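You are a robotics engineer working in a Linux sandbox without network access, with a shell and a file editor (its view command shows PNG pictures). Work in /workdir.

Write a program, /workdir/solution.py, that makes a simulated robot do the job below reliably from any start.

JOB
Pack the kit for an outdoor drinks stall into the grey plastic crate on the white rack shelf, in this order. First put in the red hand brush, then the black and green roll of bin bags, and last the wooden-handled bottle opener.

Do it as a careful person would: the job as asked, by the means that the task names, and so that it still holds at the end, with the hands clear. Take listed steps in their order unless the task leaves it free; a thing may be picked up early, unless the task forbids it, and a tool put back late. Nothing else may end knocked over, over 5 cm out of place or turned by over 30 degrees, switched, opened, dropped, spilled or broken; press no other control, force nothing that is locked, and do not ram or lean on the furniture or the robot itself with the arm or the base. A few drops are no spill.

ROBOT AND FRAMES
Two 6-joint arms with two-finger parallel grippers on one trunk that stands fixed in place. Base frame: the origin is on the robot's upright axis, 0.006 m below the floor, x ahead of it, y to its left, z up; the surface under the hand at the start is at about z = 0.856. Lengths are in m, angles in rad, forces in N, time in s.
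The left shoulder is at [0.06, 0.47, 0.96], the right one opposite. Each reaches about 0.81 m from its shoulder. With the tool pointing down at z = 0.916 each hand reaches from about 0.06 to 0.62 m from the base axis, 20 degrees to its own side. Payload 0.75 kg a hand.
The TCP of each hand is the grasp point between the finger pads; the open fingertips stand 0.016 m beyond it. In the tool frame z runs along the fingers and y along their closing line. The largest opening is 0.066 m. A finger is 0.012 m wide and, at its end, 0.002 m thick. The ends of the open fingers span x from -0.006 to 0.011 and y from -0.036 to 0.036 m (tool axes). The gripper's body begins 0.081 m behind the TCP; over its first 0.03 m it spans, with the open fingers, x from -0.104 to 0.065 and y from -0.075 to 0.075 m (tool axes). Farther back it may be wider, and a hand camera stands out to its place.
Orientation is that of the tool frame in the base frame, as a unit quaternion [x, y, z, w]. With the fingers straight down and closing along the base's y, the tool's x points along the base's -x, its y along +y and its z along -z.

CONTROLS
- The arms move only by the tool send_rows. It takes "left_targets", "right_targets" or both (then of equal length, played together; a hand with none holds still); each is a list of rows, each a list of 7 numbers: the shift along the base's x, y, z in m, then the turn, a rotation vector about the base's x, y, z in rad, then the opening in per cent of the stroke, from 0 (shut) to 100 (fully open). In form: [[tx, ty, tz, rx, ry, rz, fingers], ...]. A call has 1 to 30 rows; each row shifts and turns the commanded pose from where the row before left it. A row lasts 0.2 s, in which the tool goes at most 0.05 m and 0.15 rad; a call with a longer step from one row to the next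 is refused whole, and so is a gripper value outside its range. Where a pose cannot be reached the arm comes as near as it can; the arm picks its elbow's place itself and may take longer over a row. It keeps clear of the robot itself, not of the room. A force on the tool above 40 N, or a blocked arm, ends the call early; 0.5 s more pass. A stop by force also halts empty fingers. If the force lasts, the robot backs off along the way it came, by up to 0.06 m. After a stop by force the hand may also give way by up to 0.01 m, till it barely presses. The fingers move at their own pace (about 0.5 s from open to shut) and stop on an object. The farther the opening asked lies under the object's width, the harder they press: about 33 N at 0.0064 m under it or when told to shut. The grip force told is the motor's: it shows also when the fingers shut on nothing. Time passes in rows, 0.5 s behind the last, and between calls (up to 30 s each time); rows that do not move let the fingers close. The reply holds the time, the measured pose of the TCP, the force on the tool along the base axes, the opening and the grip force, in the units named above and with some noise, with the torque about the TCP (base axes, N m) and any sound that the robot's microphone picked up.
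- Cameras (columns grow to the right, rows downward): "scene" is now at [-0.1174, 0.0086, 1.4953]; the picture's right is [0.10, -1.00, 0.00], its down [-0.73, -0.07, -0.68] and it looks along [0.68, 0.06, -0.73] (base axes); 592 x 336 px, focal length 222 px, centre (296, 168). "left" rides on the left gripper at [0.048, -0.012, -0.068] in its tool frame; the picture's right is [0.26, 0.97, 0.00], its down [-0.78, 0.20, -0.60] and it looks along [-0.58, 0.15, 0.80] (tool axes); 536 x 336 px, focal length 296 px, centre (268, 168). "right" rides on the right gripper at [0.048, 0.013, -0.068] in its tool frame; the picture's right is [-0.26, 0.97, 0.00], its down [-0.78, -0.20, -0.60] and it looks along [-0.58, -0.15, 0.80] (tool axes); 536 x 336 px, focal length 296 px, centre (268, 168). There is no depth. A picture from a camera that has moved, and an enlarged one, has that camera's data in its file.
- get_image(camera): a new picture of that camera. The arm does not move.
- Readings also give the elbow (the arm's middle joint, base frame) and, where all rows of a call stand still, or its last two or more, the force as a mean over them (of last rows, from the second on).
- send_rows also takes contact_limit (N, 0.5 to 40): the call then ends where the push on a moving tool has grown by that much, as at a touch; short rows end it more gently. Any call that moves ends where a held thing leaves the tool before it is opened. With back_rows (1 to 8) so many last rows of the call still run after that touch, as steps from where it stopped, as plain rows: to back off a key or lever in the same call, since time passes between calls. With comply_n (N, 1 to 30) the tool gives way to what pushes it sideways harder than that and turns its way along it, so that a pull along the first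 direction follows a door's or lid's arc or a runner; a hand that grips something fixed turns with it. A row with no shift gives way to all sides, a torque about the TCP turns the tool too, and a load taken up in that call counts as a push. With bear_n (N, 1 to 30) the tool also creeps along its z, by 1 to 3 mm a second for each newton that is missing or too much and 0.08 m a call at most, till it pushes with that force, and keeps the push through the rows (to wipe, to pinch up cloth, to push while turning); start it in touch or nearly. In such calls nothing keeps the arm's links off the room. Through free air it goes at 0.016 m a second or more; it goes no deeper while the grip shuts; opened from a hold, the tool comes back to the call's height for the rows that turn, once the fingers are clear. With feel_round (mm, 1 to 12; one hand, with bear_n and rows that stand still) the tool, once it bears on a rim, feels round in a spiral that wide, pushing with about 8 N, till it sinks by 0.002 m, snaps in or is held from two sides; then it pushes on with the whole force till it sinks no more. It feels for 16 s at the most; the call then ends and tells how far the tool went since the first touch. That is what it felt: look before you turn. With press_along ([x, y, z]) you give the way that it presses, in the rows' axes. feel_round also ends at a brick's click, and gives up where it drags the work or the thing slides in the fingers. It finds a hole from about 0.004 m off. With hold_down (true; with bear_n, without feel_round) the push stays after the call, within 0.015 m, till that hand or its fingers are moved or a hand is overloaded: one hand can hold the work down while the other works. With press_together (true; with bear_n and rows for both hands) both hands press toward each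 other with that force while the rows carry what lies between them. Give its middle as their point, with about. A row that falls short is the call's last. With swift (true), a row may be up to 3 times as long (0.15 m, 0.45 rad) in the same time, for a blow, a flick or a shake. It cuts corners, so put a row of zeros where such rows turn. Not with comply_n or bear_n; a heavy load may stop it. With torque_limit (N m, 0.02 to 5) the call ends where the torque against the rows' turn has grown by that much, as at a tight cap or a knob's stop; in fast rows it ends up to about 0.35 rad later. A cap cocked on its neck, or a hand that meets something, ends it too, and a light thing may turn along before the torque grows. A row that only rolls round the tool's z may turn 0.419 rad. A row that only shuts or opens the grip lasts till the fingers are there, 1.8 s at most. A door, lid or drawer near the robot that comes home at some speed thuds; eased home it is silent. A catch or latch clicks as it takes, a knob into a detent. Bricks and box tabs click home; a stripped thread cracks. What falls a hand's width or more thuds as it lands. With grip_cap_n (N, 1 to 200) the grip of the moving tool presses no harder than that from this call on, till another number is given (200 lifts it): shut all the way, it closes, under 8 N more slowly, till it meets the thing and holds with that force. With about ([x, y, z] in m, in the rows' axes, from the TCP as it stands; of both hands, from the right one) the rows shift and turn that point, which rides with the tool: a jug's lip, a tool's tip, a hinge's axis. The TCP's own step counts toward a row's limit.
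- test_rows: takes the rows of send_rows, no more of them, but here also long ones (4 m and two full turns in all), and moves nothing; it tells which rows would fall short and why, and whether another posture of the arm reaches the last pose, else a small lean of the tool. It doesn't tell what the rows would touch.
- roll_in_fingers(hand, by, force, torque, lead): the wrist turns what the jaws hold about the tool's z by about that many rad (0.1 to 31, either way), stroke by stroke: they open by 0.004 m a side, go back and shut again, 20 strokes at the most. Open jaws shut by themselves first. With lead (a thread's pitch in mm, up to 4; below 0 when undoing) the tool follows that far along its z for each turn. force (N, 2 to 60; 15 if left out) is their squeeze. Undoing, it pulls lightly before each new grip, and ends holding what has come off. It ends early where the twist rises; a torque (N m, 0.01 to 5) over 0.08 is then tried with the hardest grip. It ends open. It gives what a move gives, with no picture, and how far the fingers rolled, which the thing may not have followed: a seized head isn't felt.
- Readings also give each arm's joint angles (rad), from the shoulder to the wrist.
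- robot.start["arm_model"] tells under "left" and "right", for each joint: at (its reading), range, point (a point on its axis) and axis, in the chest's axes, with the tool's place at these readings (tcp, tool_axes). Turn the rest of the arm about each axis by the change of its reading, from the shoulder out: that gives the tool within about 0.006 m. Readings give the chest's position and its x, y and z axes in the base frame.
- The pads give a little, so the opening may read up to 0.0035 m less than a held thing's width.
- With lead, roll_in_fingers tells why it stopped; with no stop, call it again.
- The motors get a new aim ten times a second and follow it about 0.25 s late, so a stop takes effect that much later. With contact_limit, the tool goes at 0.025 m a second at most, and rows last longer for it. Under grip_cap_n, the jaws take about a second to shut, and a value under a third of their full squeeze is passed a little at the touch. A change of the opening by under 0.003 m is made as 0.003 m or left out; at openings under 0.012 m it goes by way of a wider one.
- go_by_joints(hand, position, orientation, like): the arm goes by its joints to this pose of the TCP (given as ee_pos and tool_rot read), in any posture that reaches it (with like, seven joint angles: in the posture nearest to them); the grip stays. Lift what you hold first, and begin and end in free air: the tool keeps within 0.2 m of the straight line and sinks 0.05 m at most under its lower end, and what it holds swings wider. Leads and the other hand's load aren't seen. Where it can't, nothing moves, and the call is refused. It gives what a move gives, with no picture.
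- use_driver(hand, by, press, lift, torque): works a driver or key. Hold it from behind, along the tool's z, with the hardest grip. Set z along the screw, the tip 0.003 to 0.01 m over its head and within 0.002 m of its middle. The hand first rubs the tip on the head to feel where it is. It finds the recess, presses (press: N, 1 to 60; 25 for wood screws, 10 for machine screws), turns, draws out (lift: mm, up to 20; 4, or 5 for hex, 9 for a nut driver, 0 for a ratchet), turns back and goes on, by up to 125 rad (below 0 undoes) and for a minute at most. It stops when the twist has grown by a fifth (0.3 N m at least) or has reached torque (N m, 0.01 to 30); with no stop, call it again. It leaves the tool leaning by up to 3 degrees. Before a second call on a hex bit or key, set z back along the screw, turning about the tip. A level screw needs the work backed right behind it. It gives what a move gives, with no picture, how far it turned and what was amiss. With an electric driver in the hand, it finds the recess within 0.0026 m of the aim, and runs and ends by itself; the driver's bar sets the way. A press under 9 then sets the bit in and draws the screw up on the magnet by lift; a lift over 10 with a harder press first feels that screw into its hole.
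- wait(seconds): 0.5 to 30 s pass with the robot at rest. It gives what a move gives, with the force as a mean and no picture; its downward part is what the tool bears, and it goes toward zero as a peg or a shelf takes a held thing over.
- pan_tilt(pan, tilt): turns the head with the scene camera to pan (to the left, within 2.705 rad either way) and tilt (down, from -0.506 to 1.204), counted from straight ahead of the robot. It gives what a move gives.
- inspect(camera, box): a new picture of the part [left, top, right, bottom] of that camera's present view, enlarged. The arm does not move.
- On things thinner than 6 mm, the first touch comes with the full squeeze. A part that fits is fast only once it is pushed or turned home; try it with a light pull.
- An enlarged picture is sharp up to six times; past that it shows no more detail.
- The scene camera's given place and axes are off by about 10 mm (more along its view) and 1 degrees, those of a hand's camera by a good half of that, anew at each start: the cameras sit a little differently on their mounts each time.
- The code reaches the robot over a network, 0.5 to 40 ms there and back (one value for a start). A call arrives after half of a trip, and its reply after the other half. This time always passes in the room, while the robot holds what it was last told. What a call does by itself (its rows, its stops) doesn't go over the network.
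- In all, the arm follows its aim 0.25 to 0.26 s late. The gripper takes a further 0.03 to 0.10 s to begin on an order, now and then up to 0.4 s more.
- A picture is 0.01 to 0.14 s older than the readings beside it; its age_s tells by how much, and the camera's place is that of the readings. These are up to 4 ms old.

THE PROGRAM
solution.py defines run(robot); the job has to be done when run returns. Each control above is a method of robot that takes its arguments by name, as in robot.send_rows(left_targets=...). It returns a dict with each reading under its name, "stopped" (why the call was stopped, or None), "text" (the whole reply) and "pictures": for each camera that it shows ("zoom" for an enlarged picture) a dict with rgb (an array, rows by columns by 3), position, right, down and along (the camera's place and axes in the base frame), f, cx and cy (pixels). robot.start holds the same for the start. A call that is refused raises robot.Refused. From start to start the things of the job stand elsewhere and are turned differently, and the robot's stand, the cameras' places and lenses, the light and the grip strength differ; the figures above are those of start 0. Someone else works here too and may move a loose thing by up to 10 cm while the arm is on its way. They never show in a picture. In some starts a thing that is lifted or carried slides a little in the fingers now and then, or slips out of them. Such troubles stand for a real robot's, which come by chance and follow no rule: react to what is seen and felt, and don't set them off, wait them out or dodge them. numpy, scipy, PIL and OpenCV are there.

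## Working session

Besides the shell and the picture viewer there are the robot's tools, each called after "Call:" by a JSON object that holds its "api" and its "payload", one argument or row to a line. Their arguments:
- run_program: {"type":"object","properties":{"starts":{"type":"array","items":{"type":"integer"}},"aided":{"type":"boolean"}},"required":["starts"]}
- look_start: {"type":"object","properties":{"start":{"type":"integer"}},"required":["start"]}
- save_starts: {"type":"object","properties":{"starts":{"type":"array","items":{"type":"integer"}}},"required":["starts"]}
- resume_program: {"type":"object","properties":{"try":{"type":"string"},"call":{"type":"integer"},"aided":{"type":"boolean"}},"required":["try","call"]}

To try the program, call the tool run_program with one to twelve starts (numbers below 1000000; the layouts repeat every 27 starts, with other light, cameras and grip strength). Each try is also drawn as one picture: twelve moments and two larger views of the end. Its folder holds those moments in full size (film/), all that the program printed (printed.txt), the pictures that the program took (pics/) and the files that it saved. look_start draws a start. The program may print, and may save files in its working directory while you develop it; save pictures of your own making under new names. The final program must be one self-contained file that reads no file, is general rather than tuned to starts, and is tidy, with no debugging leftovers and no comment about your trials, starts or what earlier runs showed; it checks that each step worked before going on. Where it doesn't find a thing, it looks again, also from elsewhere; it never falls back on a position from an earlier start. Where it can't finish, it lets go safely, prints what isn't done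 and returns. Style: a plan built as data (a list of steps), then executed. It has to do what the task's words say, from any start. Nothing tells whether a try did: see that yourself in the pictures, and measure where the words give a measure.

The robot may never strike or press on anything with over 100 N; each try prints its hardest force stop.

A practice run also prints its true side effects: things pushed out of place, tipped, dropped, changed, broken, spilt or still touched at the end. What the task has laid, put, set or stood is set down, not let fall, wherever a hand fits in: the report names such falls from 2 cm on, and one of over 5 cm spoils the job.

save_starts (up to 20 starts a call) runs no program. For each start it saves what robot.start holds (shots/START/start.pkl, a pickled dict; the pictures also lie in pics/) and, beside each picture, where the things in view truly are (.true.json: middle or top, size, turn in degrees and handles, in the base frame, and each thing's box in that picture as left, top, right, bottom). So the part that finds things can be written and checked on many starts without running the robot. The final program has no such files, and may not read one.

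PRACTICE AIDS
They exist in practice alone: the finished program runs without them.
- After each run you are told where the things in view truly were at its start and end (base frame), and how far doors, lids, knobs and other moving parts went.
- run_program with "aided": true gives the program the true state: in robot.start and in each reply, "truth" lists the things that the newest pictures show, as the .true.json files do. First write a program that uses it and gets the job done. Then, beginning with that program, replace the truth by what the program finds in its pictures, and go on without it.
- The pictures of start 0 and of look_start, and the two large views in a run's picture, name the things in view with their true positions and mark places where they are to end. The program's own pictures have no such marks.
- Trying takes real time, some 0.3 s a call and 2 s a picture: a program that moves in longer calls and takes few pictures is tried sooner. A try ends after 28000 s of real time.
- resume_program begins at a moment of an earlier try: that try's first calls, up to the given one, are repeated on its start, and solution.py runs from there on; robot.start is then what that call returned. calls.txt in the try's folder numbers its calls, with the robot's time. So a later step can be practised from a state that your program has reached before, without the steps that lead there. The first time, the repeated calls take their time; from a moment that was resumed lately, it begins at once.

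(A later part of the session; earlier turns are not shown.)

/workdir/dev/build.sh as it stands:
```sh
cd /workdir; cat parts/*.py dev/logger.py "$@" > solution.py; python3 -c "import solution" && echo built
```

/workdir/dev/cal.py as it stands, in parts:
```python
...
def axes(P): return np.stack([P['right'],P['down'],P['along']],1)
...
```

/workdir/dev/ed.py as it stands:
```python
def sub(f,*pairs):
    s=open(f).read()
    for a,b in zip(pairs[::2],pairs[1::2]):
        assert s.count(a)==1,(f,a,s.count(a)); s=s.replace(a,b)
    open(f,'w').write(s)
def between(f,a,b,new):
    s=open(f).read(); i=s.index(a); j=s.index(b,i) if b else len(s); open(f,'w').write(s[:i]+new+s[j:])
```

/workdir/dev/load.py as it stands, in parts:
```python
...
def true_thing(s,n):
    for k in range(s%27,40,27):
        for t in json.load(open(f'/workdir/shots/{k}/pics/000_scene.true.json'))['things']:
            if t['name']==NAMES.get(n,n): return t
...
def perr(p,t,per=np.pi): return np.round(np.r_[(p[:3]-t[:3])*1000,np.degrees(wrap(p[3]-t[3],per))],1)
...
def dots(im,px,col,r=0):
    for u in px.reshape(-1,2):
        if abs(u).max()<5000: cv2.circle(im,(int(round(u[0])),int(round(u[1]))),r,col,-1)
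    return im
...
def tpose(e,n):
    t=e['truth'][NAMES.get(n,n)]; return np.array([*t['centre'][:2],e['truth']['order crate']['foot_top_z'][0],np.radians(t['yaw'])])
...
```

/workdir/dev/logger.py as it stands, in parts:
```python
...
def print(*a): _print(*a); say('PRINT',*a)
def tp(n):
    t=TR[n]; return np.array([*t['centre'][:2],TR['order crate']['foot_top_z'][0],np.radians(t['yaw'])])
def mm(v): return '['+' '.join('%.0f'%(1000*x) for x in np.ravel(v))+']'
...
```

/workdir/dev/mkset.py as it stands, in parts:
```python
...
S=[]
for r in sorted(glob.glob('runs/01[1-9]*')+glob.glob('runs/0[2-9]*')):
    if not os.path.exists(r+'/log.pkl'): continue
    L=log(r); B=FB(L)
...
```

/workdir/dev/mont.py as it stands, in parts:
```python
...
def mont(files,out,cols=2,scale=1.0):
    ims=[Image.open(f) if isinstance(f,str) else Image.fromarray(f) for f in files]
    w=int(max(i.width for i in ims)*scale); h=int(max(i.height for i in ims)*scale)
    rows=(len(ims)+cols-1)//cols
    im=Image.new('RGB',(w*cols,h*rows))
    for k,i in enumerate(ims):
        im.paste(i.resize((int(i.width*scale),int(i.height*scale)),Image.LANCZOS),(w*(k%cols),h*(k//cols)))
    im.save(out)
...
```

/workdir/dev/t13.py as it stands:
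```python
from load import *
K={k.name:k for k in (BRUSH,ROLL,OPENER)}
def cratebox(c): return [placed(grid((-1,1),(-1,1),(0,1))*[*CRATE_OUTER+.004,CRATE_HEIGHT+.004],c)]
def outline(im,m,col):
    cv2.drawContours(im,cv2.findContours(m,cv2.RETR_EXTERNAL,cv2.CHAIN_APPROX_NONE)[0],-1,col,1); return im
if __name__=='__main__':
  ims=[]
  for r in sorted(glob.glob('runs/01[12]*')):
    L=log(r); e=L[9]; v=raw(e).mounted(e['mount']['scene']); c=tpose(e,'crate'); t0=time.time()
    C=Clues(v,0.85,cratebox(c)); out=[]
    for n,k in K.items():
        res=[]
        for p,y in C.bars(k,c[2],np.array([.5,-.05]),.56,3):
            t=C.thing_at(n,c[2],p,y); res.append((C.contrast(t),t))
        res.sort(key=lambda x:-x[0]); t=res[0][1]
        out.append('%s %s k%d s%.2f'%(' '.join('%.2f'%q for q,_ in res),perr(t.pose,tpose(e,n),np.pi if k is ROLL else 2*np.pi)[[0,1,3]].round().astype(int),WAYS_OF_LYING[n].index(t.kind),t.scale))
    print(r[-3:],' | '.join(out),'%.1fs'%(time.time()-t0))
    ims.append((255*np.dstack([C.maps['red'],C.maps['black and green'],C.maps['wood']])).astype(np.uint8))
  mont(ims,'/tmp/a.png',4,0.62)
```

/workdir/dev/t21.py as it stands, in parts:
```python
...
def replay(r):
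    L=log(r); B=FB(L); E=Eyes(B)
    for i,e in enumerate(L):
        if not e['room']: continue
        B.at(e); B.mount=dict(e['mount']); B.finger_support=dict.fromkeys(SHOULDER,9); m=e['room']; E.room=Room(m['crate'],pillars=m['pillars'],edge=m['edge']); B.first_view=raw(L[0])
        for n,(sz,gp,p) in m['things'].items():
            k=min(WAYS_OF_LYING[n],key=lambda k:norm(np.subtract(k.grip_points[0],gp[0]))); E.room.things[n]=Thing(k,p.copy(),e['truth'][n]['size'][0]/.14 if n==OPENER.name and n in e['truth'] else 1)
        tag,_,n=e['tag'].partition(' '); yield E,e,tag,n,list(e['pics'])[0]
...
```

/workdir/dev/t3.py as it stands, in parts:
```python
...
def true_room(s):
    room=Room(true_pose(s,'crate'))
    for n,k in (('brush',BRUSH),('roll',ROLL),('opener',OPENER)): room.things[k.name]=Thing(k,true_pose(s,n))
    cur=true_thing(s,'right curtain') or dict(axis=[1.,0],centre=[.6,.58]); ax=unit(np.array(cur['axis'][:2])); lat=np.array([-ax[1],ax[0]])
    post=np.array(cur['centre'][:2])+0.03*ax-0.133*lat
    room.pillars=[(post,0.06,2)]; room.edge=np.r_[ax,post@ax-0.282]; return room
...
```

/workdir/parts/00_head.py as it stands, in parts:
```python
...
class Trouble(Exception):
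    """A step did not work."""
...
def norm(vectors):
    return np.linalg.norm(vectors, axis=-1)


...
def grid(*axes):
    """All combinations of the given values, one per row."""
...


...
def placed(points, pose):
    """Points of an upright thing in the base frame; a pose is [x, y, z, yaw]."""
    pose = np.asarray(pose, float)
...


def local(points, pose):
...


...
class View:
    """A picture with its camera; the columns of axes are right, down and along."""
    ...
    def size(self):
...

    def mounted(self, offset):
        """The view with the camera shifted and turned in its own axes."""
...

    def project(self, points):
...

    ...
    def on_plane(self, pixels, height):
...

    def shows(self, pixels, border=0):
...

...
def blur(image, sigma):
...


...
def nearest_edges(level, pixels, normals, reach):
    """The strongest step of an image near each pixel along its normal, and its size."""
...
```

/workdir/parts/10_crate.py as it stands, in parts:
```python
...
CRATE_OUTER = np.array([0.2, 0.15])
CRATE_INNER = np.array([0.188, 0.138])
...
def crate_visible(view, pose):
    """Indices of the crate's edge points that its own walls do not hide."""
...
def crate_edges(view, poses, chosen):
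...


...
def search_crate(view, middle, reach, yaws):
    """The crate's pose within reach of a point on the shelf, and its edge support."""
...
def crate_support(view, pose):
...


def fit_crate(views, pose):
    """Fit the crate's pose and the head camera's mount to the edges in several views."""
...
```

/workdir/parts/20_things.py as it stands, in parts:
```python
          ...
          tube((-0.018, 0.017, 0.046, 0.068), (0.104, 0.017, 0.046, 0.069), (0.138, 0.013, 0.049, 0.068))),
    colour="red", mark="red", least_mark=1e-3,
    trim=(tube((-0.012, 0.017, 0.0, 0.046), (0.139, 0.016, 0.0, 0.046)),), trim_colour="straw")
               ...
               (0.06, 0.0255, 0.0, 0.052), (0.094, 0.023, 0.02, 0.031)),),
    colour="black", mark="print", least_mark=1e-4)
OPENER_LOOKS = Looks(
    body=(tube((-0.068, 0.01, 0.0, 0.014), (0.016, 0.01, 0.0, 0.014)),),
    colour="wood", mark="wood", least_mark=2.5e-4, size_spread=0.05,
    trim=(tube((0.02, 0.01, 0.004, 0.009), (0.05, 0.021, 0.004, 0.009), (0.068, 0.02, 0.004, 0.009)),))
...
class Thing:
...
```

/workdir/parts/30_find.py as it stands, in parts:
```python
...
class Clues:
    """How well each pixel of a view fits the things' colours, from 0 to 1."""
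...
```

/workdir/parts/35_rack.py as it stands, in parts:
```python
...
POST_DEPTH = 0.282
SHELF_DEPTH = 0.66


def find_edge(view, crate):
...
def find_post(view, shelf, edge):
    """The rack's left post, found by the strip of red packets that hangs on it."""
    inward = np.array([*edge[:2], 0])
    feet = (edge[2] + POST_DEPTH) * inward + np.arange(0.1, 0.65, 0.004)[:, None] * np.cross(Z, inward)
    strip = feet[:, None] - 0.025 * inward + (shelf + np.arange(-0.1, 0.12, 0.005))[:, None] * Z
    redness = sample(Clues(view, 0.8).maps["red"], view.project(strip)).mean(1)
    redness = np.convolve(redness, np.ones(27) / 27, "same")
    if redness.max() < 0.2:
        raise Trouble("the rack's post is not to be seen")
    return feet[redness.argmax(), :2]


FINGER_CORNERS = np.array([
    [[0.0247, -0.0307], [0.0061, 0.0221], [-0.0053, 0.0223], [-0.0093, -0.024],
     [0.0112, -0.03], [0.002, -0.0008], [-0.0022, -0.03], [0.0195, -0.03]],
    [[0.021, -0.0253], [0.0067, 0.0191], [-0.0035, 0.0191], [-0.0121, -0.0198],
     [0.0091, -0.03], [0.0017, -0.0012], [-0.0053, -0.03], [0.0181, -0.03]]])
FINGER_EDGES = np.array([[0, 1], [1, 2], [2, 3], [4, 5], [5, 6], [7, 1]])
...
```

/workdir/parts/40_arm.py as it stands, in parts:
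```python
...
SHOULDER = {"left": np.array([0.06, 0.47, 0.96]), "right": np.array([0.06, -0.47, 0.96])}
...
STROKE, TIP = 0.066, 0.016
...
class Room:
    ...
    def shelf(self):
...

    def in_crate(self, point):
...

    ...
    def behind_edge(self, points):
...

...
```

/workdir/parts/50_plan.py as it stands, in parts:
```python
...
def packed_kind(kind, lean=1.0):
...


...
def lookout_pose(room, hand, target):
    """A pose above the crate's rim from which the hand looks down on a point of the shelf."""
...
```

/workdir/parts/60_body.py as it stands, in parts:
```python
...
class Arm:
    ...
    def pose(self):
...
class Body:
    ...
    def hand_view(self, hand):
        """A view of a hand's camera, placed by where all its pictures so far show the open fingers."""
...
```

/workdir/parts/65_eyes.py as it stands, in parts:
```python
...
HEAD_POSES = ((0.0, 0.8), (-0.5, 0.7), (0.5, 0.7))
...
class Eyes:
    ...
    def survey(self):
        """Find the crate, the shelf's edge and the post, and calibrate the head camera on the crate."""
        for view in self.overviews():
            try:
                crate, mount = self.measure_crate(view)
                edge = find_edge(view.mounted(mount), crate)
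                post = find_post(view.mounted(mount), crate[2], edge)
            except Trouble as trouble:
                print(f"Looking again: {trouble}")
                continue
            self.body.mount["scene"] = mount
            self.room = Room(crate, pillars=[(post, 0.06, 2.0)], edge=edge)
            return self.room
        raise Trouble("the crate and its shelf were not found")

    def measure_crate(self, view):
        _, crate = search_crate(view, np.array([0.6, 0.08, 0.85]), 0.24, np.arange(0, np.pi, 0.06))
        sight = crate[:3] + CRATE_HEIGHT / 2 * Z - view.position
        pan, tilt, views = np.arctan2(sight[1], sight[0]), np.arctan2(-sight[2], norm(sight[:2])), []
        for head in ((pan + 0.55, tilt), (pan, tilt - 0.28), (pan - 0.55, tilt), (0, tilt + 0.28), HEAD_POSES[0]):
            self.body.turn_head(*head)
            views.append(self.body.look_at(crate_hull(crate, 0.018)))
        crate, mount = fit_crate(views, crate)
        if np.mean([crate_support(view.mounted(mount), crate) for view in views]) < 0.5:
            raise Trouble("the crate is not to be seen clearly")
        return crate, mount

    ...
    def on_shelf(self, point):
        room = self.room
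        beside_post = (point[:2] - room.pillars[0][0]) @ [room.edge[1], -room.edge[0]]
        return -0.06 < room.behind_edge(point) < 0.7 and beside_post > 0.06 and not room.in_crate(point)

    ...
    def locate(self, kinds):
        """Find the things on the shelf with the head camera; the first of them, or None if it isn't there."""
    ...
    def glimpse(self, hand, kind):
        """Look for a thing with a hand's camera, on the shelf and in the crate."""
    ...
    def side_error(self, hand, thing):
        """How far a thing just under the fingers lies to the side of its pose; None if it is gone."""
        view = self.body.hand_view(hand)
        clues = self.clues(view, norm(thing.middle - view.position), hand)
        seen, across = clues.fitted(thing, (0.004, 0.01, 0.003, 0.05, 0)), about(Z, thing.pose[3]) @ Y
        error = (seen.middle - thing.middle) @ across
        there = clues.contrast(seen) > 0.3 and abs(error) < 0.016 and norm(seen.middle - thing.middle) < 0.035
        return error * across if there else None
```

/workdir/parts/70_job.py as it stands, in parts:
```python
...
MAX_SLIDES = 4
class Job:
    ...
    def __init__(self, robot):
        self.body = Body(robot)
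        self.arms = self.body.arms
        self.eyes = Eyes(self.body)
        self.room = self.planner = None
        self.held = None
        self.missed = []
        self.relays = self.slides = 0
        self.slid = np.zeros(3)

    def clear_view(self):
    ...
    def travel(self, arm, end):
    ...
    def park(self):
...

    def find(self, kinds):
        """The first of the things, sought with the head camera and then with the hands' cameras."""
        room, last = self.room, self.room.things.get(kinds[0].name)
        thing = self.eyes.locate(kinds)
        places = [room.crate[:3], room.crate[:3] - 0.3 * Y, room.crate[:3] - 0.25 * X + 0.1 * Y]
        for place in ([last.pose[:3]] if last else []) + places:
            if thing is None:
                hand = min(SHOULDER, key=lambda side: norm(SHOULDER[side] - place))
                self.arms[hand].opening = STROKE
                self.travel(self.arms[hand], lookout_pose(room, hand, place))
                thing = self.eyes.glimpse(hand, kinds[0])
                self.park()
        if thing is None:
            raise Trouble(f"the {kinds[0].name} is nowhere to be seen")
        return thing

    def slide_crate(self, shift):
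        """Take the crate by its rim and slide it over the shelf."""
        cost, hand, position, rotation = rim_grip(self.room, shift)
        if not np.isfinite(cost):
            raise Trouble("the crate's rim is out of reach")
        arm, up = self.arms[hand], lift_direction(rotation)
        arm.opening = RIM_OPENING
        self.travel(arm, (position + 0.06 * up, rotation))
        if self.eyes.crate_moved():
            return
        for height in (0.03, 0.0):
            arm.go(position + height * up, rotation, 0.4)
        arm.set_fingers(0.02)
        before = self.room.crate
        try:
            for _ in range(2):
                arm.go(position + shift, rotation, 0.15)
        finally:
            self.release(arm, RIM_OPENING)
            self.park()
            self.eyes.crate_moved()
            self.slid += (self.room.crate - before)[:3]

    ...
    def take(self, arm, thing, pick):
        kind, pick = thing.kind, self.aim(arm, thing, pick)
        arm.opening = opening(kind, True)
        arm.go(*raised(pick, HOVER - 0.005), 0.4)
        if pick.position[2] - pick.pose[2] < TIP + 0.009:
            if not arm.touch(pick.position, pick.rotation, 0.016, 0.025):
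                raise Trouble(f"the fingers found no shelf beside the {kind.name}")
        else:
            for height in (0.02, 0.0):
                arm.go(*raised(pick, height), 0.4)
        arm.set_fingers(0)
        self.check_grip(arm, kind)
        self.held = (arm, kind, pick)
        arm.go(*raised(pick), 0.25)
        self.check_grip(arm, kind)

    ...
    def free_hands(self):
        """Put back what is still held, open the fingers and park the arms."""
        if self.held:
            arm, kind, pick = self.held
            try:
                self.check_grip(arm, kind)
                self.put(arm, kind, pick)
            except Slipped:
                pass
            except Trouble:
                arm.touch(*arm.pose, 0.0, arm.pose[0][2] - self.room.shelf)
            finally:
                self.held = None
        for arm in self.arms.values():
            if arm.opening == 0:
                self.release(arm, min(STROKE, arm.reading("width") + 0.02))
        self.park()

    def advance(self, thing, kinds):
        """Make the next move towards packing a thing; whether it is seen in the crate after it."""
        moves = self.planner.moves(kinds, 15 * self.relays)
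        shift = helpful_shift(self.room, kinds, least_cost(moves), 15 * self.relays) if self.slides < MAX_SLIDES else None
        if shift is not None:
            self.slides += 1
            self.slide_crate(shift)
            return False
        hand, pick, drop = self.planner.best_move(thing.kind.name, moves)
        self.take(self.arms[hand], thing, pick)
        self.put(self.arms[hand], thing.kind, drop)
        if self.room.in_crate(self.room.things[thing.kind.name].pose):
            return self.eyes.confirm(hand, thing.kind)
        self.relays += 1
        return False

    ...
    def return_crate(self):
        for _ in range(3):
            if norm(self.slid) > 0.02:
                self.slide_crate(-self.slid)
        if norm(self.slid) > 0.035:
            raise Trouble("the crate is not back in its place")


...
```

View /tmp/a.png

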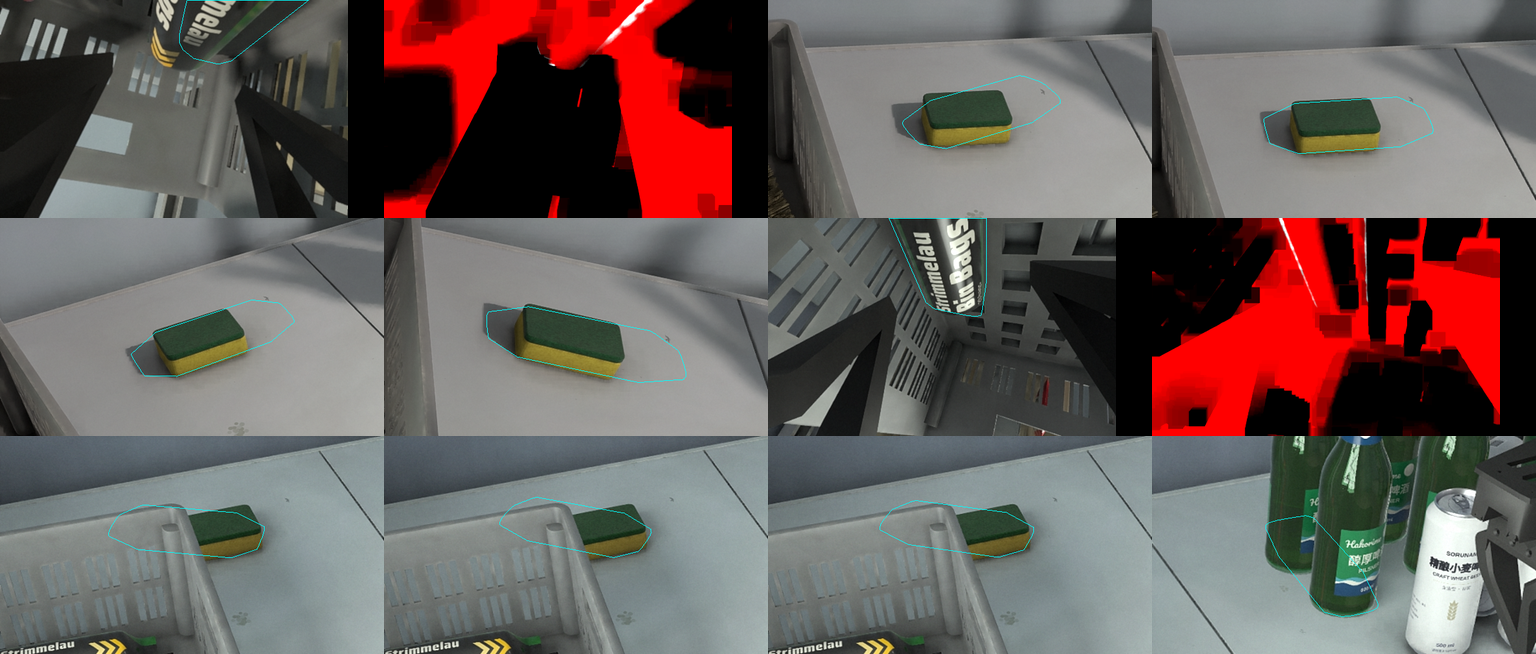

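```bash
cd /workdir && export OMP_NUM_THREADS=1 OPENBLAS_NUM_THREADS=1 && cat > dev/t31.py <<'E'
from t3 import *
import collections
D=collections.defaultdict(list); SZ={}
for s in range(40):
    if not true_thing(s,'right curtain'): continue
    room=true_room(s); e=room.edge; seen=set()
    for cam in ('scene','right','left'):
      for t in json.load(open(f'shots/{s}/pics/000_{cam}.true.json'))['things']:
        c=np.array(t['centre']); q=np.array([room.behind_edge(c),(c[:2]-room.pillars[0][0])@[e[1],-e[0]]])
        key=t['name']+(str((q/.045).round()) if 'beer' in t['name'] else '')
        D[key].append(q); SZ.setdefault(key,[]).append(t['size'])
for k,v in sorted(D.items()): print(k,len(v),mm(np.min(v,0)),mm(np.max(v,0)),mm(np.min(SZ[k],0)),mm(np.max(SZ[k],0)))
E
python3 dev/t31.py; cat parts/10_crate.py
```

```text
# ---------------------------------------------------------------- finding the crate

CRATE_OUTER = np.array([0.2, 0.15])
CRATE_INNER = np.array([0.188, 0.138])
CRATE_HEIGHT = 0.17
CRATE_FLOOR = 0.012


def crate_lines():
    """The crate's edges: those of its frame, and those of its slots and holes."""
    frame, holes = [], []

    def rectangle(middle, u, v, ends=True):
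        holes.extend((middle + s * u - v, middle + s * u + v) for s in (-1, 1))
        if ends:
            holes.extend((middle + s * v - u, middle + s * v + u) for s in (-1, 1))

    columns = (np.arange(8) - 3.5) * 0.0427, (np.arange(5) - 2) * 0.048
    for (i, j), side in itertools.product(((0, 1), (1, 0)), (-1, 1)):
        run, out = np.eye(3)[i], side * np.eye(3)[j]
        half, outer, inner = (CRATE_OUTER[i] - 0.02) * run, CRATE_OUTER[j], CRATE_INNER[j]
        for offset, z in ((outer - 0.001, CRATE_HEIGHT - 0.001), (inner, CRATE_HEIGHT - 0.001),
                          (outer, 0.146), (outer, 0.014)):
            frame.append((offset * out + z * Z - half, offset * out + z * Z + half))
        wall = (inner + 0.002) * out
        rows = (0.056, 0.108) if i == 0 else (0.056,)
        for column, slot, z in itertools.product(columns[i], (-0.011, 0, 0.011), rows):
            rectangle(wall + (column + slot) * run + z * Z, 0.0033 * run, 0.0205 * Z, slot == 0)
        if i == 1:
            rectangle(wall + 0.124 * Z, 0.045 * run, 0.015 * Z)
    for x, y in grid(*columns):
        rectangle(np.array([x, y, CRATE_FLOOR]), 0.0125 * X, 0.0125 * Y)
    return frame, holes


def crate_model(frame_step, hole_step):
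    parts = [along_lines(lines, step) for lines, step in zip(crate_lines(), (frame_step, hole_step))]
    return [np.concatenate(both) for both in zip(*parts)]


CRATE_POINTS, CRATE_DIRECTIONS = crate_model(0.008, 0.02)


def crate_visible(view, pose):
    """Indices of the crate's edge points that its own walls do not hide."""
    eye, points = local(view.position, pose), CRATE_POINTS
    rise = (CRATE_HEIGHT - points[:, 2:]) / (eye[2] - points[:, 2:])
    through_top = (np.abs(points + (eye - points) * rise)[:, :2] < CRATE_INNER).all(1)
    inside = (np.abs(points[:, :2]) < CRATE_INNER + 0.003).all(1)
    facing = ((np.abs(points[:, :2]) >= CRATE_INNER)
              & (eye[:2] * np.sign(points[:, :2]) > CRATE_OUTER + 0.2)).any(1)
    return np.flatnonzero((through_top & inside) | facing | (points[:, 2] > CRATE_HEIGHT - 0.005))


def crate_edges(view, poses, chosen):
    poses = np.asarray(poses)
    return view.edges(placed(CRATE_POINTS[chosen], poses),
                      placed(CRATE_DIRECTIONS[chosen], poses * [0, 0, 0, 1]))


def best_crate_pose(view, field, poses, count):
    chosen = crate_visible(view, poses.mean(0))
    chosen = np.random.default_rng(0).permutation(chosen)[:count]
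    support = edge_support(field, *crate_edges(view, poses, chosen)).mean(-1)
    return support.max(), poses[support.argmax()]


def search_crate(view, middle, reach, yaws):
    """The crate's pose within reach of a point on the shelf, and its edge support."""
    field = edge_field(view.rgb)
    pixels_per_m = view.f / norm(middle - view.position)
    coarse, medium = blur(field, 0.006 * pixels_per_m), blur(field, 0.002 * pixels_per_m)
    places = grid(span(reach, 0.012), span(reach, 0.012), [0], [0])
    found = [best_crate_pose(view, coarse, places + [*middle, yaw], 250) for yaw in yaws]
    sight = (middle - view.position) / (middle - view.position)[2]
    near = grid(span(0.032, 0.004), span(0.016, 0.004), span(0.018, 0.009), span(0.03, 0.015))
    fine = grid(span(0.004, 0.002), span(0.012, 0.002), span(0.006, 0.003), span(0.014, 0.007))
    refined = []
    for _, pose in sorted(found, key=lambda item: -item[0])[:4]:
        for steps, edges, count in ((near, medium, 500), (fine, field, 800)):
            along_sight = steps[:, 2:3] * [*sight[:2], 0, 0]
            support, pose = best_crate_pose(view, edges, pose + steps + along_sight, count)
        refined.append((support, pose))
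    return max(refined, key=lambda item: item[0])


def settle_crate(view, pose):
    """The best pose close to the given one on the same shelf, and its edge support."""
    field = edge_field(view.rgb)
    for reach, step, edges in ((0.021, 0.003, blur(field, 1.0)), (0.004, 0.001, field)):
        poses = pose + grid(span(reach, step), span(reach, step), [0], span(2.5 * reach, 4 * step))
        support, pose = best_crate_pose(view, edges, poses, 800)
    return support, pose


def crate_support(view, pose):
    pixels, normals = crate_edges(view, pose, crate_visible(view, pose))
    return edge_support(edge_field(view.rgb), pixels, normals).mean()


def fit_crate(views, pose):
    """Fit the crate's pose and the head camera's mount to the edges in several views."""
    chosen = [crate_visible(view, pose) for view in views]
    levels = [blur(np.log(view.rgb.mean(2) + 10), 0.8) for view in views]
    spread = np.array([0.05, 0.05, 0.03, 0.1, 0.01, 0.01, 0.02, 0.02, 0.02, 0.02])

    def edges(x):
        return [crate_edges(view.mounted(x[4:]), pose + x[:4], some) for view, some in zip(views, chosen)]

    def aligned(view, level, pixels, normals):
        field, middle, best = edge_field(view.rgb), pixels.mean(0), (-np.inf, None)
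        shifts = grid(*[span(0.025 * view.f, 1.0)] * 2)
        for angle, scale in grid(span(0.012, 0.012), 1 + span(0.012, 0.012)):
            turned = middle + scale * (pixels - middle) @ about(Z, angle)[:2, :2]
            support = edge_support(field, turned[::3] + shifts[:, None], normals[::3]).mean(1)
            best = max(best, (support.max(), turned + shifts[support.argmax()]), key=lambda item: item[0])
        return best[1], view.shows(pixels, 4) * 0.3

    def snapped(view, level, pixels, normals):
        goal, strength = nearest_edges(level, pixels, normals, max(1.5, 0.003 * view.f))
        return goal, view.shows(pixels, 4) * strength / (strength + 0.05)

    def misfit(x, goals):
        off = [((pixels - goal) * normals).sum(1) * weight
               for (pixels, normals), (goal, weight) in zip(edges(x), goals)]
        return np.concatenate(off + [x / spread])

    x = np.zeros(10)
    for match in ([aligned] + [snapped] * 4) * 2 + [snapped] * 2:
        goals = [match(view, level, *seen) for view, level, seen in zip(views, levels, edges(x))]
        x = least_squares(misfit, x, args=(goals,), x_scale=spread, loss="soft_l1", f_scale=0.5, max_nfev=6).x
    return pose + x[:4], x[4:]Traceback (most recent call last):
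  File "/workdir/dev/t31.py", line 11, in <module>
    D[key].append(q); SZ.setdefault(key,[]).append(t['size'])
                                                   ~^^^^^^^^
KeyError: 'size'
```

```bash
cd /workdir && export OMP_NUM_THREADS=1 OPENBLAS_NUM_THREADS=1 && sed -i "s/t\['size'\]/t.get('size',[0])/" dev/t31.py && python3 dev/t31.py; cat > dev/t32.py <<'E'
from t18 import *
ims=[]
for r in sys.argv[1:]:
    L=log(r); V=[raw(x) for x in L[1:6]]; tp=tpose(L[5],'crate'); t0=time.time()
    _,c0=search_crate(raw(L[0]),np.array([0.6, 0.08, 0.85]), 0.24, np.arange(0, np.pi, 0.06)); c,m=fit_crate(V,c0); c2,m2=fit_crate(V,tp)
    print(r[-3:],mm(L[5]['truth']['order crate']['size']),perr(c0,tp),perr(c,tp),mm(m),'%.2f'%np.mean([crate_support(v.mounted(m),c) for v in V]),perr(c2,tp),'%.2f'%np.mean([crate_support(v.mounted(m2),c2) for v in V]),'%.0f'%np.degrees(tp[3]))
E
python3 dev/t32.py runs/014_start{108,109,113,114,117,119}
```

```text
bean packet 150 [256 -1] [258 1] [100 29 135] [100 29 135]
beer bottle[10. 21.] 6 [467 942] [467 942] [73 73 275] [73 73 275]
bottle opener 111 [16 422] [85 633] [128 40 13] [147 46 15]
crown cap 27 [466 940] [496 1076] [31 29 6] [31 29 6]
hand brush 111 [-4 147] [92 319] [284 36 78] [284 36 78]
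order crate 111 [249 276] [402 441] [400 300 170] [400 300 170]
right curtain 108 [252 -133] [252 -133] [0] [0]
ring pull 123 [277 991] [386 1198] [0] [0]
roll of bin bags 111 [116 592] [351 795] [190 50 53] [190 50 53]
wheat beer can[ 7. 24.] 24 [330 1089] [337 1090] [66 66 167] [66 66 167]
wheat beer can[ 8. 22.] 45 [352 991] [364 994] [66 66 167] [66 66 167]
wheat beer can[ 8. 24.] 12 [338 1090] [341 1090] [66 66 167] [66 66 167]
108 [400 300 170] [-5.9 -6.2 12.  -0.3] [ 0.8  2.1  0.4 -0.5] [-7 -7 11 -13 -2 3] 0.65 [ 0.8  2.1  0.5 -0.5] 0.65 94
109 [400 300 170] [-7.7  2.4  4.  -0.8] [-6.1  0.4  7.  -0.5] [3 -6 2 -4 -2 4] 0.66 [-5.2  1.4  6.9 -0.3] 0.65 -27
113 [400 300 170] [-15.4   5.7   2.    1.4] [-0.2  0.   0.5  0.6] [2 -7 7 3 4 11] 0.58 [-3.2  1.   5.2  0.7] 0.60 27
114 [400 300 170] [-2.5  1.  22.  -0.7] [-5.6 -0.3  7.6 -0.2] [0 11 11 0 2 -8] 0.71 [-5.6 -0.3  7.6 -0.2] 0.71 -4
117 [400 300 170] [11.4 -0.7  4.   0.4] [-8.7 -2.4  4.1 -0.1] [3 5 -21 -9 1 -7] 0.74 [-9.1 -1.2  7.3 -0.1] 0.75 169
119 [400 300 170] [  5.  -13.9  -2.   -0.8] [-5.8  0.8  6.6 -0.5] [-11 -6 -5 -7 -5 -5] 0.59 [-6.   0.7  6.5 -0.6] 0.59 171
```

```bash
cd /workdir && export OMP_NUM_THREADS=1 OPENBLAS_NUM_THREADS=1 && cat > dev/t33.py <<'E'
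from t18 import *
ims=[]
for r in sys.argv[1:]:
    L=log(r); V=[raw(x) for x in L[1:6]]; tp=tpose(L[5],'crate'); c,m=fit_crate(V,tp); v=V[4].mounted(m)
    k=1.8; im=cv2.resize(v.rgb,None,fx=k,fy=k,interpolation=cv2.INTER_CUBIC); px,_=crate_edges(v,c,crate_visible(v,c)); dots(im,(px+.5)*k-.5,(255,0,0),1); ims.append(im)
mont(ims,'/tmp/a.png',2,1)
E
python3 dev/t33.py runs/014_start{114,108}
```

```text
(no output)
```

View /tmp/a.png

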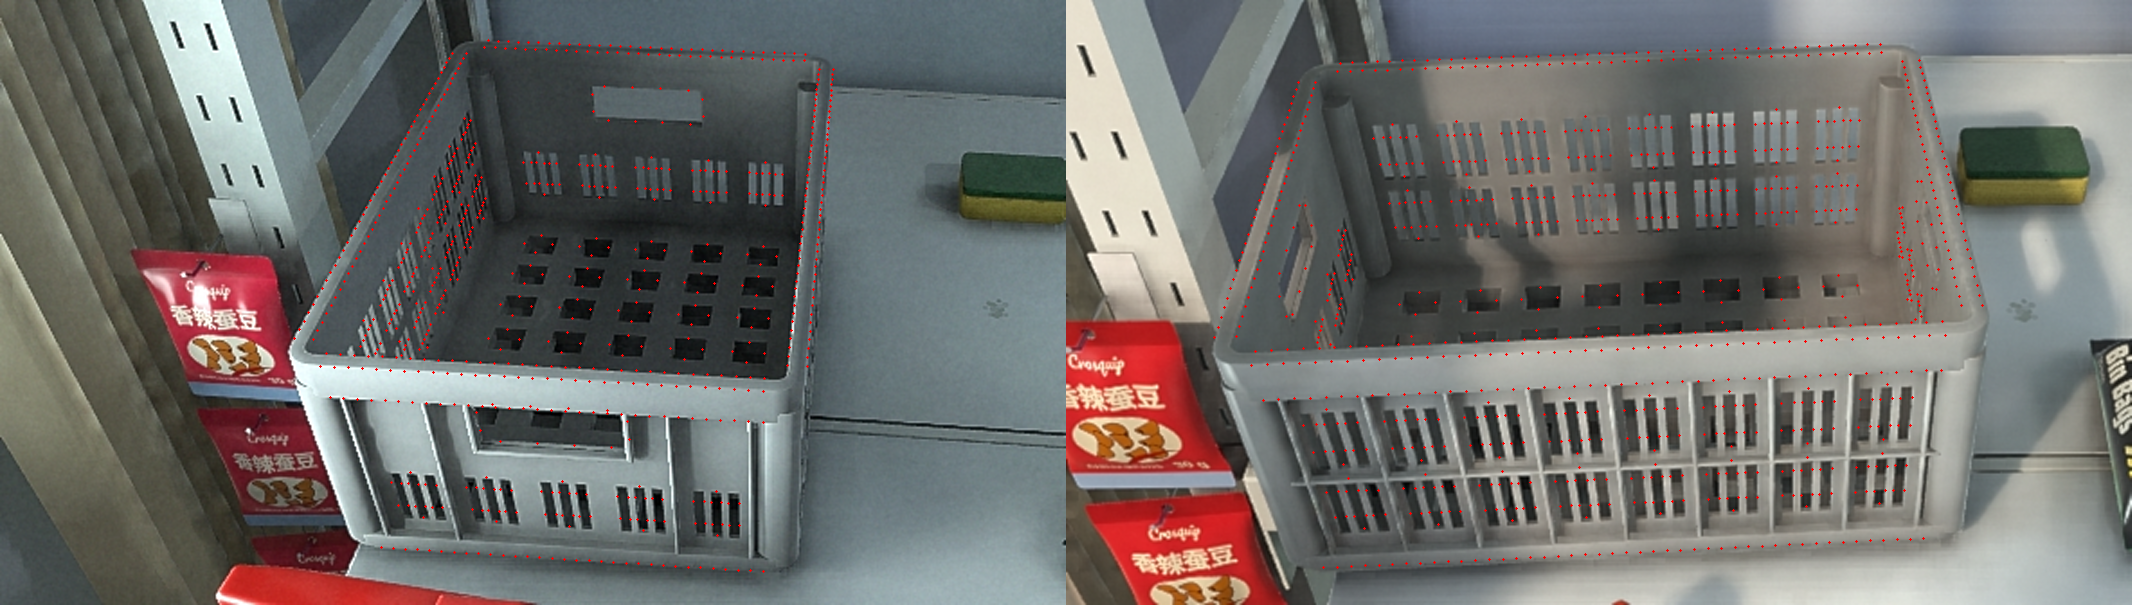

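```bash
cd /workdir && export OMP_NUM_THREADS=1 OPENBLAS_NUM_THREADS=1 && cat > dev/t32.py <<'E'
from t18 import *
src=open('parts/10_crate.py').read(); exec(src.replace('* 0.048','* '+sys.argv[1]))
out=[]
for r in sys.argv[2:]:
    L=log(r); V=[raw(x) for x in L[1:6]]; tp=tpose(L[5],'crate'); c2,m2=fit_crate(V,tp+[.005,.003,.004,0]); out.append(mm((c2-tp)[:3]))
print(sys.argv[1],*out)
E
python3 dev/t32.py 0.0484 runs/014* & python3 dev/t32.py 0.0486 runs/014*; wait
```

```text
0.0486 [1 2 0] [-0 1 2] [-1 2 -1] [0 -0 1] [2 -1 -1] [-4 -5 6] [-6 -0 6] [-5 -5 5] [1 -0 -1] [-8 -2 6] [-1 -2 0] [-9 -1 8]
0.0484 [1 2 0] [-3 1 4] [-1 2 -1] [0 -0 1] [1 -1 -0] [-4 -1 2] [-5 -0 6] [-5 -5 5] [1 -0 -1] [-9 -3 4] [-1 -2 -0] [-4 2 4]
```

```bash
cd /workdir && export OMP_NUM_THREADS=1 OPENBLAS_NUM_THREADS=1 && cat > dev/t34.py <<'E'
from t18 import *
P0=dict(px=.0427,py=.048,fx=.0427,fy=.048,ro=-.001,roz=.169,ri=0,riz=.169,bz=.146,lz=.014,lo=0,wl=.002,ws=.002,z1=.056,z2=.108,zs=.056,sl=.011,ss=.011,sw=.0033,sh=.0205,hz=.124,hw=.045,hh=.015,fz=.012,fhx=.0125,fhy=.0125)
def lines(p):
    frame,holes=[],[]
    def rectangle(middle,u,v,ends=True):
        holes.extend((middle+s*u-v,middle+s*u+v) for s in(-1,1))
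        if ends: holes.extend((middle+s*v-u,middle+s*v+u) for s in(-1,1))
    columns=(np.arange(8)-3.5)*p['px'],(np.arange(5)-2)*p['py']
    for (i,j),side in itertools.product(((0,1),(1,0)),(-1,1)):
        run,out=np.eye(3)[i],side*np.eye(3)[j]; half,outer,inner=(CRATE_OUTER[i]-.02)*run,CRATE_OUTER[j],CRATE_INNER[j]
        for o,z in((outer+p['ro'],p['roz']),(inner+p['ri'],p['riz']),(outer,p['bz']),(outer+p['lo'],p['lz'])): frame.append((o*out+z*Z-half,o*out+z*Z+half))
        wall=(inner+p['ws' if i else 'wl'])*out; rows=(p['z1'],p['z2']) if i==0 else (p['zs'],); sl=p['ss' if i else 'sl']
        for c,slot,z in itertools.product(columns[i],(-sl,0,sl),rows): rectangle(wall+(c+slot)*run+z*Z,p['sw']*run,p['sh']*Z,slot==0)
        if i: rectangle(wall+p['hz']*Z,p['hw']*run,p['hh']*Z)
    for x,y in grid((np.arange(8)-3.5)*p['fx'],(np.arange(5)-2)*p['fy']): rectangle(np.array([x,y,p['fz']]),p['fhx']*X,p['fhy']*Y)
    return np.array(frame+holes),len(frame)
l0,nf=lines(P0); cnt=[max(1,int(round(norm(b-a)/(.008 if k<nf else .02)))) for k,(a,b) in enumerate(l0)]
li=np.repeat(np.arange(len(l0)),cnt); sh=np.concatenate([(np.arange(c)+.5)/c for c in cnt])[:,None]
def pts(p): l=lines(p)[0]; return l[li,0]+sh*(l[li,1]-l[li,0])
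R=[]
for r in sorted(glob.glob('runs/01[234]*')):
    L=log(r); R.append(([raw(x) for x in L[1:6]],tpose(L[5],'crate')))
del L
P=dict(P0); M=[None]*len(R)
for it in range(7):
    CRATE_POINTS=pts(P); dP=[pts({**P,k:P[k]+1e-4})-CRATE_POINTS for k in P]; H=np.eye(len(P))*1e-2; g=np.zeros(len(P))
    for n,(V,tp) in enumerate(R):
        c,m=fit_crate(V,tp) if it==0 else (tp,M[n]); J=[];rr=[];W=[]
        for v in V:
            ch=crate_visible(v,c); px,nm=crate_edges(v.mounted(m),c,ch); goal,st=nearest_edges(blur(np.log(v.rgb.mean(2)+10),.8),px,nm,max(1.5,.003*v.f))
            w=v.shows(px,4)*st/(st+.05); r0=((goal-px)*nm).sum(1); w=w/(1+(w*r0/.5)**2)**.25
            q=placed(CRATE_POINTS[ch],tp); b=v.mounted(m).project(q)
            J.append(np.array([((v.mounted(m+1e-4*e).project(q)-b)*nm).sum(1) for e in np.eye(6)]+[((v.mounted(m).project(placed(CRATE_POINTS[ch]+d[ch],tp))-b)*nm).sum(1) for d in dP]).T*w[:,None]); rr.append(((goal-b)*nm).sum(1)*w)
        J=np.concatenate(J); rr=np.concatenate(rr); A,Bm=J[:,:6],J[:,6:]; pin=np.linalg.pinv(A); Bp=Bm-A@(pin@Bm); H+=Bp.T@Bp; g+=Bp.T@rr; M[n]=(m,pin@rr,pin@Bm)
    d=np.linalg.solve(H,g); M=[m+1e-4*(a-b@d) for m,a,b in M]; P={k:P[k]+1e-4*x for k,x in zip(P,d)}
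print({k:round(float(v),5) for k,v in P.items()}); CRATE_POINTS=pts(P)
print(*[mm((fit_crate(V,tp+[.005,.003,.004,0])[0]-tp)[:3]) for V,tp in R])
E
time python3 dev/t34.py
```

```text
{'px': 0.04264, 'py': 0.04804, 'fx': 0.04259, 'fy': 0.04787, 'ro': -0.00109, 'roz': 0.16949, 'ri': 0.00089, 'riz': 0.16919, 'bz': 0.14557, 'lz': 0.01261, 'lo': -0.00059, 'wl': 0.00217, 'ws': 0.00224, 'z1': 0.05592, 'z2': 0.10782, 'zs': 0.05591, 'sl': 0.011, 'ss': 0.01096, 'sw': 0.0032, 'sh': 0.02021, 'hz': 0.12404, 'hw': 0.0449, 'hh': 0.01502, 'fz': 0.01175, 'fhx': 0.01258, 'fhy': 0.01238}
[-1 2 1] [-4 -1 5] [-1 -1 1] [-6 -2 6] [5 -0 -3] [-9 1 7] [-4 0 4] [-0 2 1] [0 -2 -0] [-1 -2 -0] [4 3 5] [-2 -3 0] [-2 -3 0] [1 2 0] [-6 1 7] [-1 3 -1] [0 -1 1] [-1 -1 1] [-6 -2 9] [-6 -0 8] [-6 -5 5] [1 -0 -1] [-9 -2 4] [0 -1 0] [-6 1 7]
real	1m26.700s
user	1m24.684s
sys	0m1.988s
```

```bash
cd /workdir && export OMP_NUM_THREADS=1 OPENBLAS_NUM_THREADS=1 && cat > dev/t35.py <<'E'
from t18 import *
for r in sys.argv[1:]:
    L=log(r); V=[raw(x) for x in L[1:6]]; tp=tpose(L[5],'crate'); c,m=fit_crate(V,tp); print(r[-3:],mm((c-tp)[:3]),mm(m))
    for v in V:
        ch=crate_visible(v,c); px,nm=crate_edges(v.mounted(m),c,ch); x=m.copy()
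        for _ in range(4):
            goal,st=nearest_edges(blur(np.log(v.rgb.mean(2)+10),.8),px,nm,max(1.5,.003*v.f)); w=v.shows(px,4)*st/(st+.05)
            f=lambda x:((crate_edges(v.mounted(x),tp,ch)[0]-goal)*nm).sum(1)*w
            x=least_squares(f,x,loss='soft_l1',f_scale=.5).x; px,nm=crate_edges(v.mounted(x),tp,ch)
        print('   ',mm(x),'%.2f %.2f'%(crate_support(v.mounted(m),c),crate_support(v.mounted(x),tp)),'f %.0f'%v.f,v.size,v.centre.round())
E
python3 dev/t35.py runs/014_start{114,119,108}
```

```text
114 [-6 -0 8] [0 11 11 0 2 -8]
    [5 16 20 1 1 -11] 0.73 0.73 f 508 [592 336] [23. 84.]
    [7 18 20 3 -4 -3] 0.71 0.72 f 558 [592 336] [322. -55.]
    [2 13 23 -1 -4 -7] 0.75 0.75 f 540 [592 336] [616.  87.]
    [4 12 22 2 -3 -8] 0.66 0.69 f 647 [592 336] [427. 354.]
    [4 13 22 1 -3 -8] 0.71 0.72 f 679 [592 336] [430. 266.]
119 [-6 1 7] [-11 -6 -5 -6 -5 -5]
    [-1 -6 -1 -14 -14 -12] 0.57 0.58 f 528 [592 336] [12. 84.]
    [-10 -8 3 -12 -10 -20] 0.60 0.59 f 558 [592 336] [317. -55.]
    [-10 -5 4 -3 -9 -14] 0.58 0.59 f 572 [592 336] [634.  88.]
    [-9 -9 -1 -8 -2 -17] 0.59 0.61 f 635 [592 336] [419. 351.]
    [-10 -8 -1 -8 -3 -20] 0.61 0.61 f 672 [592 336] [424. 247.]
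108 [1 2 0] [-7 -7 11 -13 -2 3]
    [1 -4 5 -12 -10 2] 0.66 0.68 f 511 [592 336] [11. 85.]
    [3 -8 12 -16 -11 2] 0.62 0.62 f 697 [592 336] [290. -87.]
    [1 -11 15 -16 -10 -4] 0.63 0.68 f 550 [592 336] [596.  89.]
    [2 -8 10 -15 -8 -4] 0.68 0.65 f 745 [592 336] [392. 390.]
    [2 -9 10 -15 -9 -3] 0.66 0.66 f 786 [592 336] [395. 278.]
```

```bash
cd /workdir && export OMP_NUM_THREADS=1 OPENBLAS_NUM_THREADS=1 && cat > dev/t35.py <<'E'
from t18 import *
for r in sys.argv[1:]:
    L=log(r); V=[raw(x) for x in L[1:6]]; tp=tpose(L[5],'crate'); c,m=fit_crate(V,tp); print(r[-3:],mm((c-tp)[:3]),mm(m))
    LV=[blur(np.log(v.rgb.mean(2)+10),.8) for v in V]; CH=[crate_visible(v,c) for v in V]; x=np.r_[c[[0,1,3]],m]
    for dz in (.012,.008,.004,0,-.004):
        P=lambda x:np.r_[x[:2],tp[2]+dz,x[2]]
        cur=[crate_edges(v.mounted(m),c,ch) for v,ch in zip(V,CH)]
        for _ in range(5):
            G=[nearest_edges(l,*e,max(1.5,.003*v.f)) for l,e,v in zip(LV,cur,V)]
            f=lambda x:np.concatenate([((crate_edges(v.mounted(x[3:]),P(x),ch)[0]-g)*e[1]).sum(1)*v.shows(e[0],4)*st/(st+.05) for v,ch,(g,st),e in zip(V,CH,G,cur)])
            s=least_squares(f,x,loss='soft_l1',f_scale=.5); x=s.x; cur=[crate_edges(v.mounted(x[3:]),P(x),ch) for v,ch in zip(V,CH)]
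        print('   ',mm((P(x)-tp)[:3]),mm(x[3:]),'%.1f %.3f'%(s.cost,np.mean([crate_support(v.mounted(x[3:]),P(x)) for v in V])))
E
python3 dev/t35.py runs/014_start{114,119,108}
```

```text
114 [-6 -0 8] [0 11 11 0 2 -8]
    [-6 -1 12] [1 9 9 1 1 -8] 406.3 0.704
    [-6 -0 8] [0 11 11 1 2 -8] 378.9 0.712
    [-5 -0 4] [0 13 13 -0 2 -8] 373.6 0.715
    [-4 -0 0] [-1 15 14 -1 4 -8] 393.2 0.706
    [-5 -0 -4] [-0 18 16 -1 3 -7] 418.5 0.682
119 [-6 1 7] [-11 -6 -5 -6 -5 -5]
    [-7 1 12] [-10 -8 -7 -5 -7 -6] 450.8 0.592
    [-6 1 8] [-11 -7 -6 -6 -5 -5] 436.0 0.590
    [-5 1 4] [-11 -5 -4 -7 -5 -5] 427.9 0.591
    [-3 2 0] [-10 -4 -2 -8 -6 -5] 425.2 0.594
    [-1 2 -4] [-8 -3 -1 -9 -8 -4] 393.9 0.576
108 [1 2 0] [-7 -7 11 -13 -2 3]
    [0 2 12] [-8 -14 4 -12 -1 2] 490.4 0.629
    [0 2 8] [-7 -12 7 -12 -2 2] 467.2 0.645
    [0 2 4] [-7 -9 9 -13 -2 3] 465.7 0.652
    [1 2 0] [-7 -7 11 -13 -2 3] 432.8 0.649
    [1 2 -4] [-6 -4 13 -13 -3 3] 439.9 0.643
```

```bash
cd /workdir && export OMP_NUM_THREADS=1 OPENBLAS_NUM_THREADS=1 && cat > dev/t36.py <<'E'
from t21 import *
import collections
if not os.path.exists('/tmp/conf.pkl') or os.environ.get('NEW'):
    D=[]
    for r in sorted(glob.glob('runs/01[3-9]*')+glob.glob('runs/0[2-9]*')):
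        if not os.path.exists(r+'/log.pkl'): continue
        for E,e,tag,n,h in replay(r):
            if tag in('confirm','glimpse') and e['truth']: D.append((r[-3:],tag,n,vars(E.body.hand_view(h)),E.room.crate,{m:E.room.in_crate(tpose(e,m)) and e['truth'][m]['foot_top_z'][0]>.7 for m in K}))
    pickle.dump(D,open('/tmp/conf.pkl','wb'))
D=pickle.load(open('/tmp/conf.pkl','rb')); A=collections.defaultdict(list)
for r,tag,n,v,crate,inc in D:
    v=View(**v); C=Clues(v,.2 if tag=='confirm' else .4)
    for m,k in K.items():
      if inc[m] and m!=n: continue
      for th in(.7,.3):
        k=packed_kind(k); p=v.on_plane(np.argwhere(C.maps[k.looks.mark]>th)[:,::-1],crate[2]+.012+.6*k.size[2]); p=p[(abs(local(p,crate)[:,:2])<CRATE_INNER).all(1)]
        A[m,th,inc[m]].append((round(1e4*np.sum(((p-v.position)@v.axes[:,2]/v.f)**2),2),r+tag[0]))
for k,v in sorted(A.items()): print(k,len(v),*['%.2f:%s'%x for x in (sorted(v)[:6] if k[2] else sorted(v)[-6:])])
E
python3 dev/t36.py
```

```text
('bottle opener', 0.3, False) 35 6.21:116c 7.19:t81c 7.19:t91g 7.26:t91g 7.64:118c 15.27:108c
('bottle opener', 0.3, True) 12 7.61:119c 8.43:117c 8.61:110c 9.43:104c 9.53:115c 9.95:113c
('bottle opener', 0.7, False) 35 0.32:t91g 0.33:116c 0.41:108c 0.59:118c 0.85:108c 0.87:t81c
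('bottle opener', 0.7, True) 12 4.92:111c 5.32:115c 6.31:119c 7.49:110c 8.21:117c 8.35:104c
('hand brush', 0.3, True) 16 9.57:t91g 15.08:118c 15.34:119c 21.09:113c 25.35:117c 28.88:104c
('hand brush', 0.7, True) 16 5.92:t91g 10.72:118c 14.62:119c 20.20:113c 23.95:117c 25.48:104c
('roll of bin bags', 0.3, False) 16 0.00:119c 0.00:t91g 0.00:t91g 0.01:117c 0.02:111c 0.04:t81c
('roll of bin bags', 0.3, True) 15 1.64:112c 1.93:118c 2.22:111c 4.30:110c 5.84:113c 5.92:116c
('roll of bin bags', 0.7, False) 16 0.00:117c 0.00:118c 0.00:119c 0.00:t91g 0.00:t91g 0.01:t81c
('roll of bin bags', 0.7, True) 15 0.54:118c 1.00:112c 1.47:111c 3.57:110c 4.65:113c 4.79:116c
```

```bash
cd /workdir && export OMP_NUM_THREADS=1 OPENBLAS_NUM_THREADS=1 && cat > /tmp/e.py <<'E'
import sys; sys.path.insert(0,'dev')
from ed import *
sub('parts/20_things.py','least_mark=1e-3','least_mark=2.5e-4','mark="print", least_mark=1e-4','mark="print", least_mark=1.5e-5','mark="wood", least_mark=2.5e-4','mark="wood", least_mark=2e-4')
sub('parts/35_rack.py','SHELF_DEPTH = 0.66\n','SHELF_DEPTH = 0.66\nFREE_DEPTH, FREE_WIDTH = 0.5, 0.91\n',
'''    return feet[redness.argmax(), :2]
''','''    return feet[redness.argmax(), :2]


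def rack_pillars(post, edge):
    """Middle, radius and height of the post and of the drinks that stand beyond the free part of the shelf."""
    frame = np.array([edge[:2], [edge[1], -edge[0]]])
    return [(post, 0.06, 2.0), (post + [0.07, 1.04] @ frame, 0.09, 0.17), (post + [0.2, 1.0] @ frame, 0.1, 0.28)]
''')
sub('parts/65_eyes.py','pillars=[(post, 0.06, 2.0)]','pillars=rack_pillars(post, edge)',
'((pan + 0.55, tilt), (pan, tilt - 0.28), (pan - 0.55, tilt), (0, tilt + 0.28), HEAD_POSES[0])',
'((pan + 0.85, tilt + 0.1), (pan, tilt - 0.34), (pan - 0.85, tilt + 0.1), (0, tilt + 0.36), HEAD_POSES[0])',
'return -0.06 < room.behind_edge(point) < 0.7 and beside_post > 0.06 and not room.in_crate(point)',
'return -0.06 < room.behind_edge(point) < FREE_DEPTH and 0.06 < beside_post < FREE_WIDTH and not room.in_crate(point)',
'abs(error) < 0.016','abs(error) < 0.02')
between('parts/70_job.py','    def find(','    def slide_crate(','''    def look_out(self, kind, place):
        hand = min(SHOULDER, key=lambda side: norm(SHOULDER[side] - place))
        self.arms[hand].opening = STROKE
        self.travel(self.arms[hand], lookout_pose(self.room, hand, place))
        thing = self.eyes.glimpse(hand, kind)
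        self.park()
        return thing

    def sightings(self, kinds):
        """What the cameras show of the first thing, from the likeliest view on; None where they miss it."""
        room, last = self.room, self.room.things.get(kinds[0].name)
        if last and room.in_crate(last.pose):
            yield self.look_out(kinds[0], last.pose[:3])
        yield self.eyes.locate(kinds)
        places = [room.crate[:3] + shift for shift in (0.1 * Y, -0.15 * Y, -0.35 * Y, 0.1 * Y - 0.25 * X)]
        for place in ([last.pose[:3]] if last else []) + places:
            yield self.look_out(kinds[0], place)

    def find(self, kinds):
        thing = next(filter(None, self.sightings(kinds)), None)
        if thing is None:
            raise Trouble(f"the {kinds[0].name} is nowhere to be seen")
        return thing

''')
sub('parts/70_job.py','''        self.relays = self.slides = 0
        self.slid = np.zeros(3)
''','''        self.relays = 0
        self.slid, self.stations = np.zeros(3), []
''','if self.slides < MAX_SLIDES else None','if len(self.stations) < MAX_SLIDES else None',
'            self.slides += 1\n','            self.stations.append(self.slid.copy())\n',
'''        for _ in range(3):
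            if norm(self.slid) > 0.02:
                self.slide_crate(-self.slid)
''','''        """Slide the crate back the way it came."""
        while self.stations:
            for _ in range(3):
                if norm(self.stations[-1] - self.slid) > 0.02:
                    self.slide_crate(self.stations[-1] - self.slid)
            self.stations.pop()
''','''            except Slipped:
                pass
''','''            except Slipped:
                self.room.things[kind.name] = Thing(kind, np.array([*arm.pose[0][:2], *pick.pose[2:]]))
''','''        if pick.position[2] - pick.pose[2] < TIP + 0.009:
''','''        if (pick.position + TIP * pick.rotation[:, 2])[2] - abs(pick.rotation[2, 1]) * arm.opening / 2 < pick.pose[2] + 0.007:
''')
E
python3 /tmp/e.py; sh dev/build.sh; python3 dev/mont.py /tmp/a.png 2 .7 $(ls runs/014_start112/film/*.png | tail -2)
```

```text
built
```

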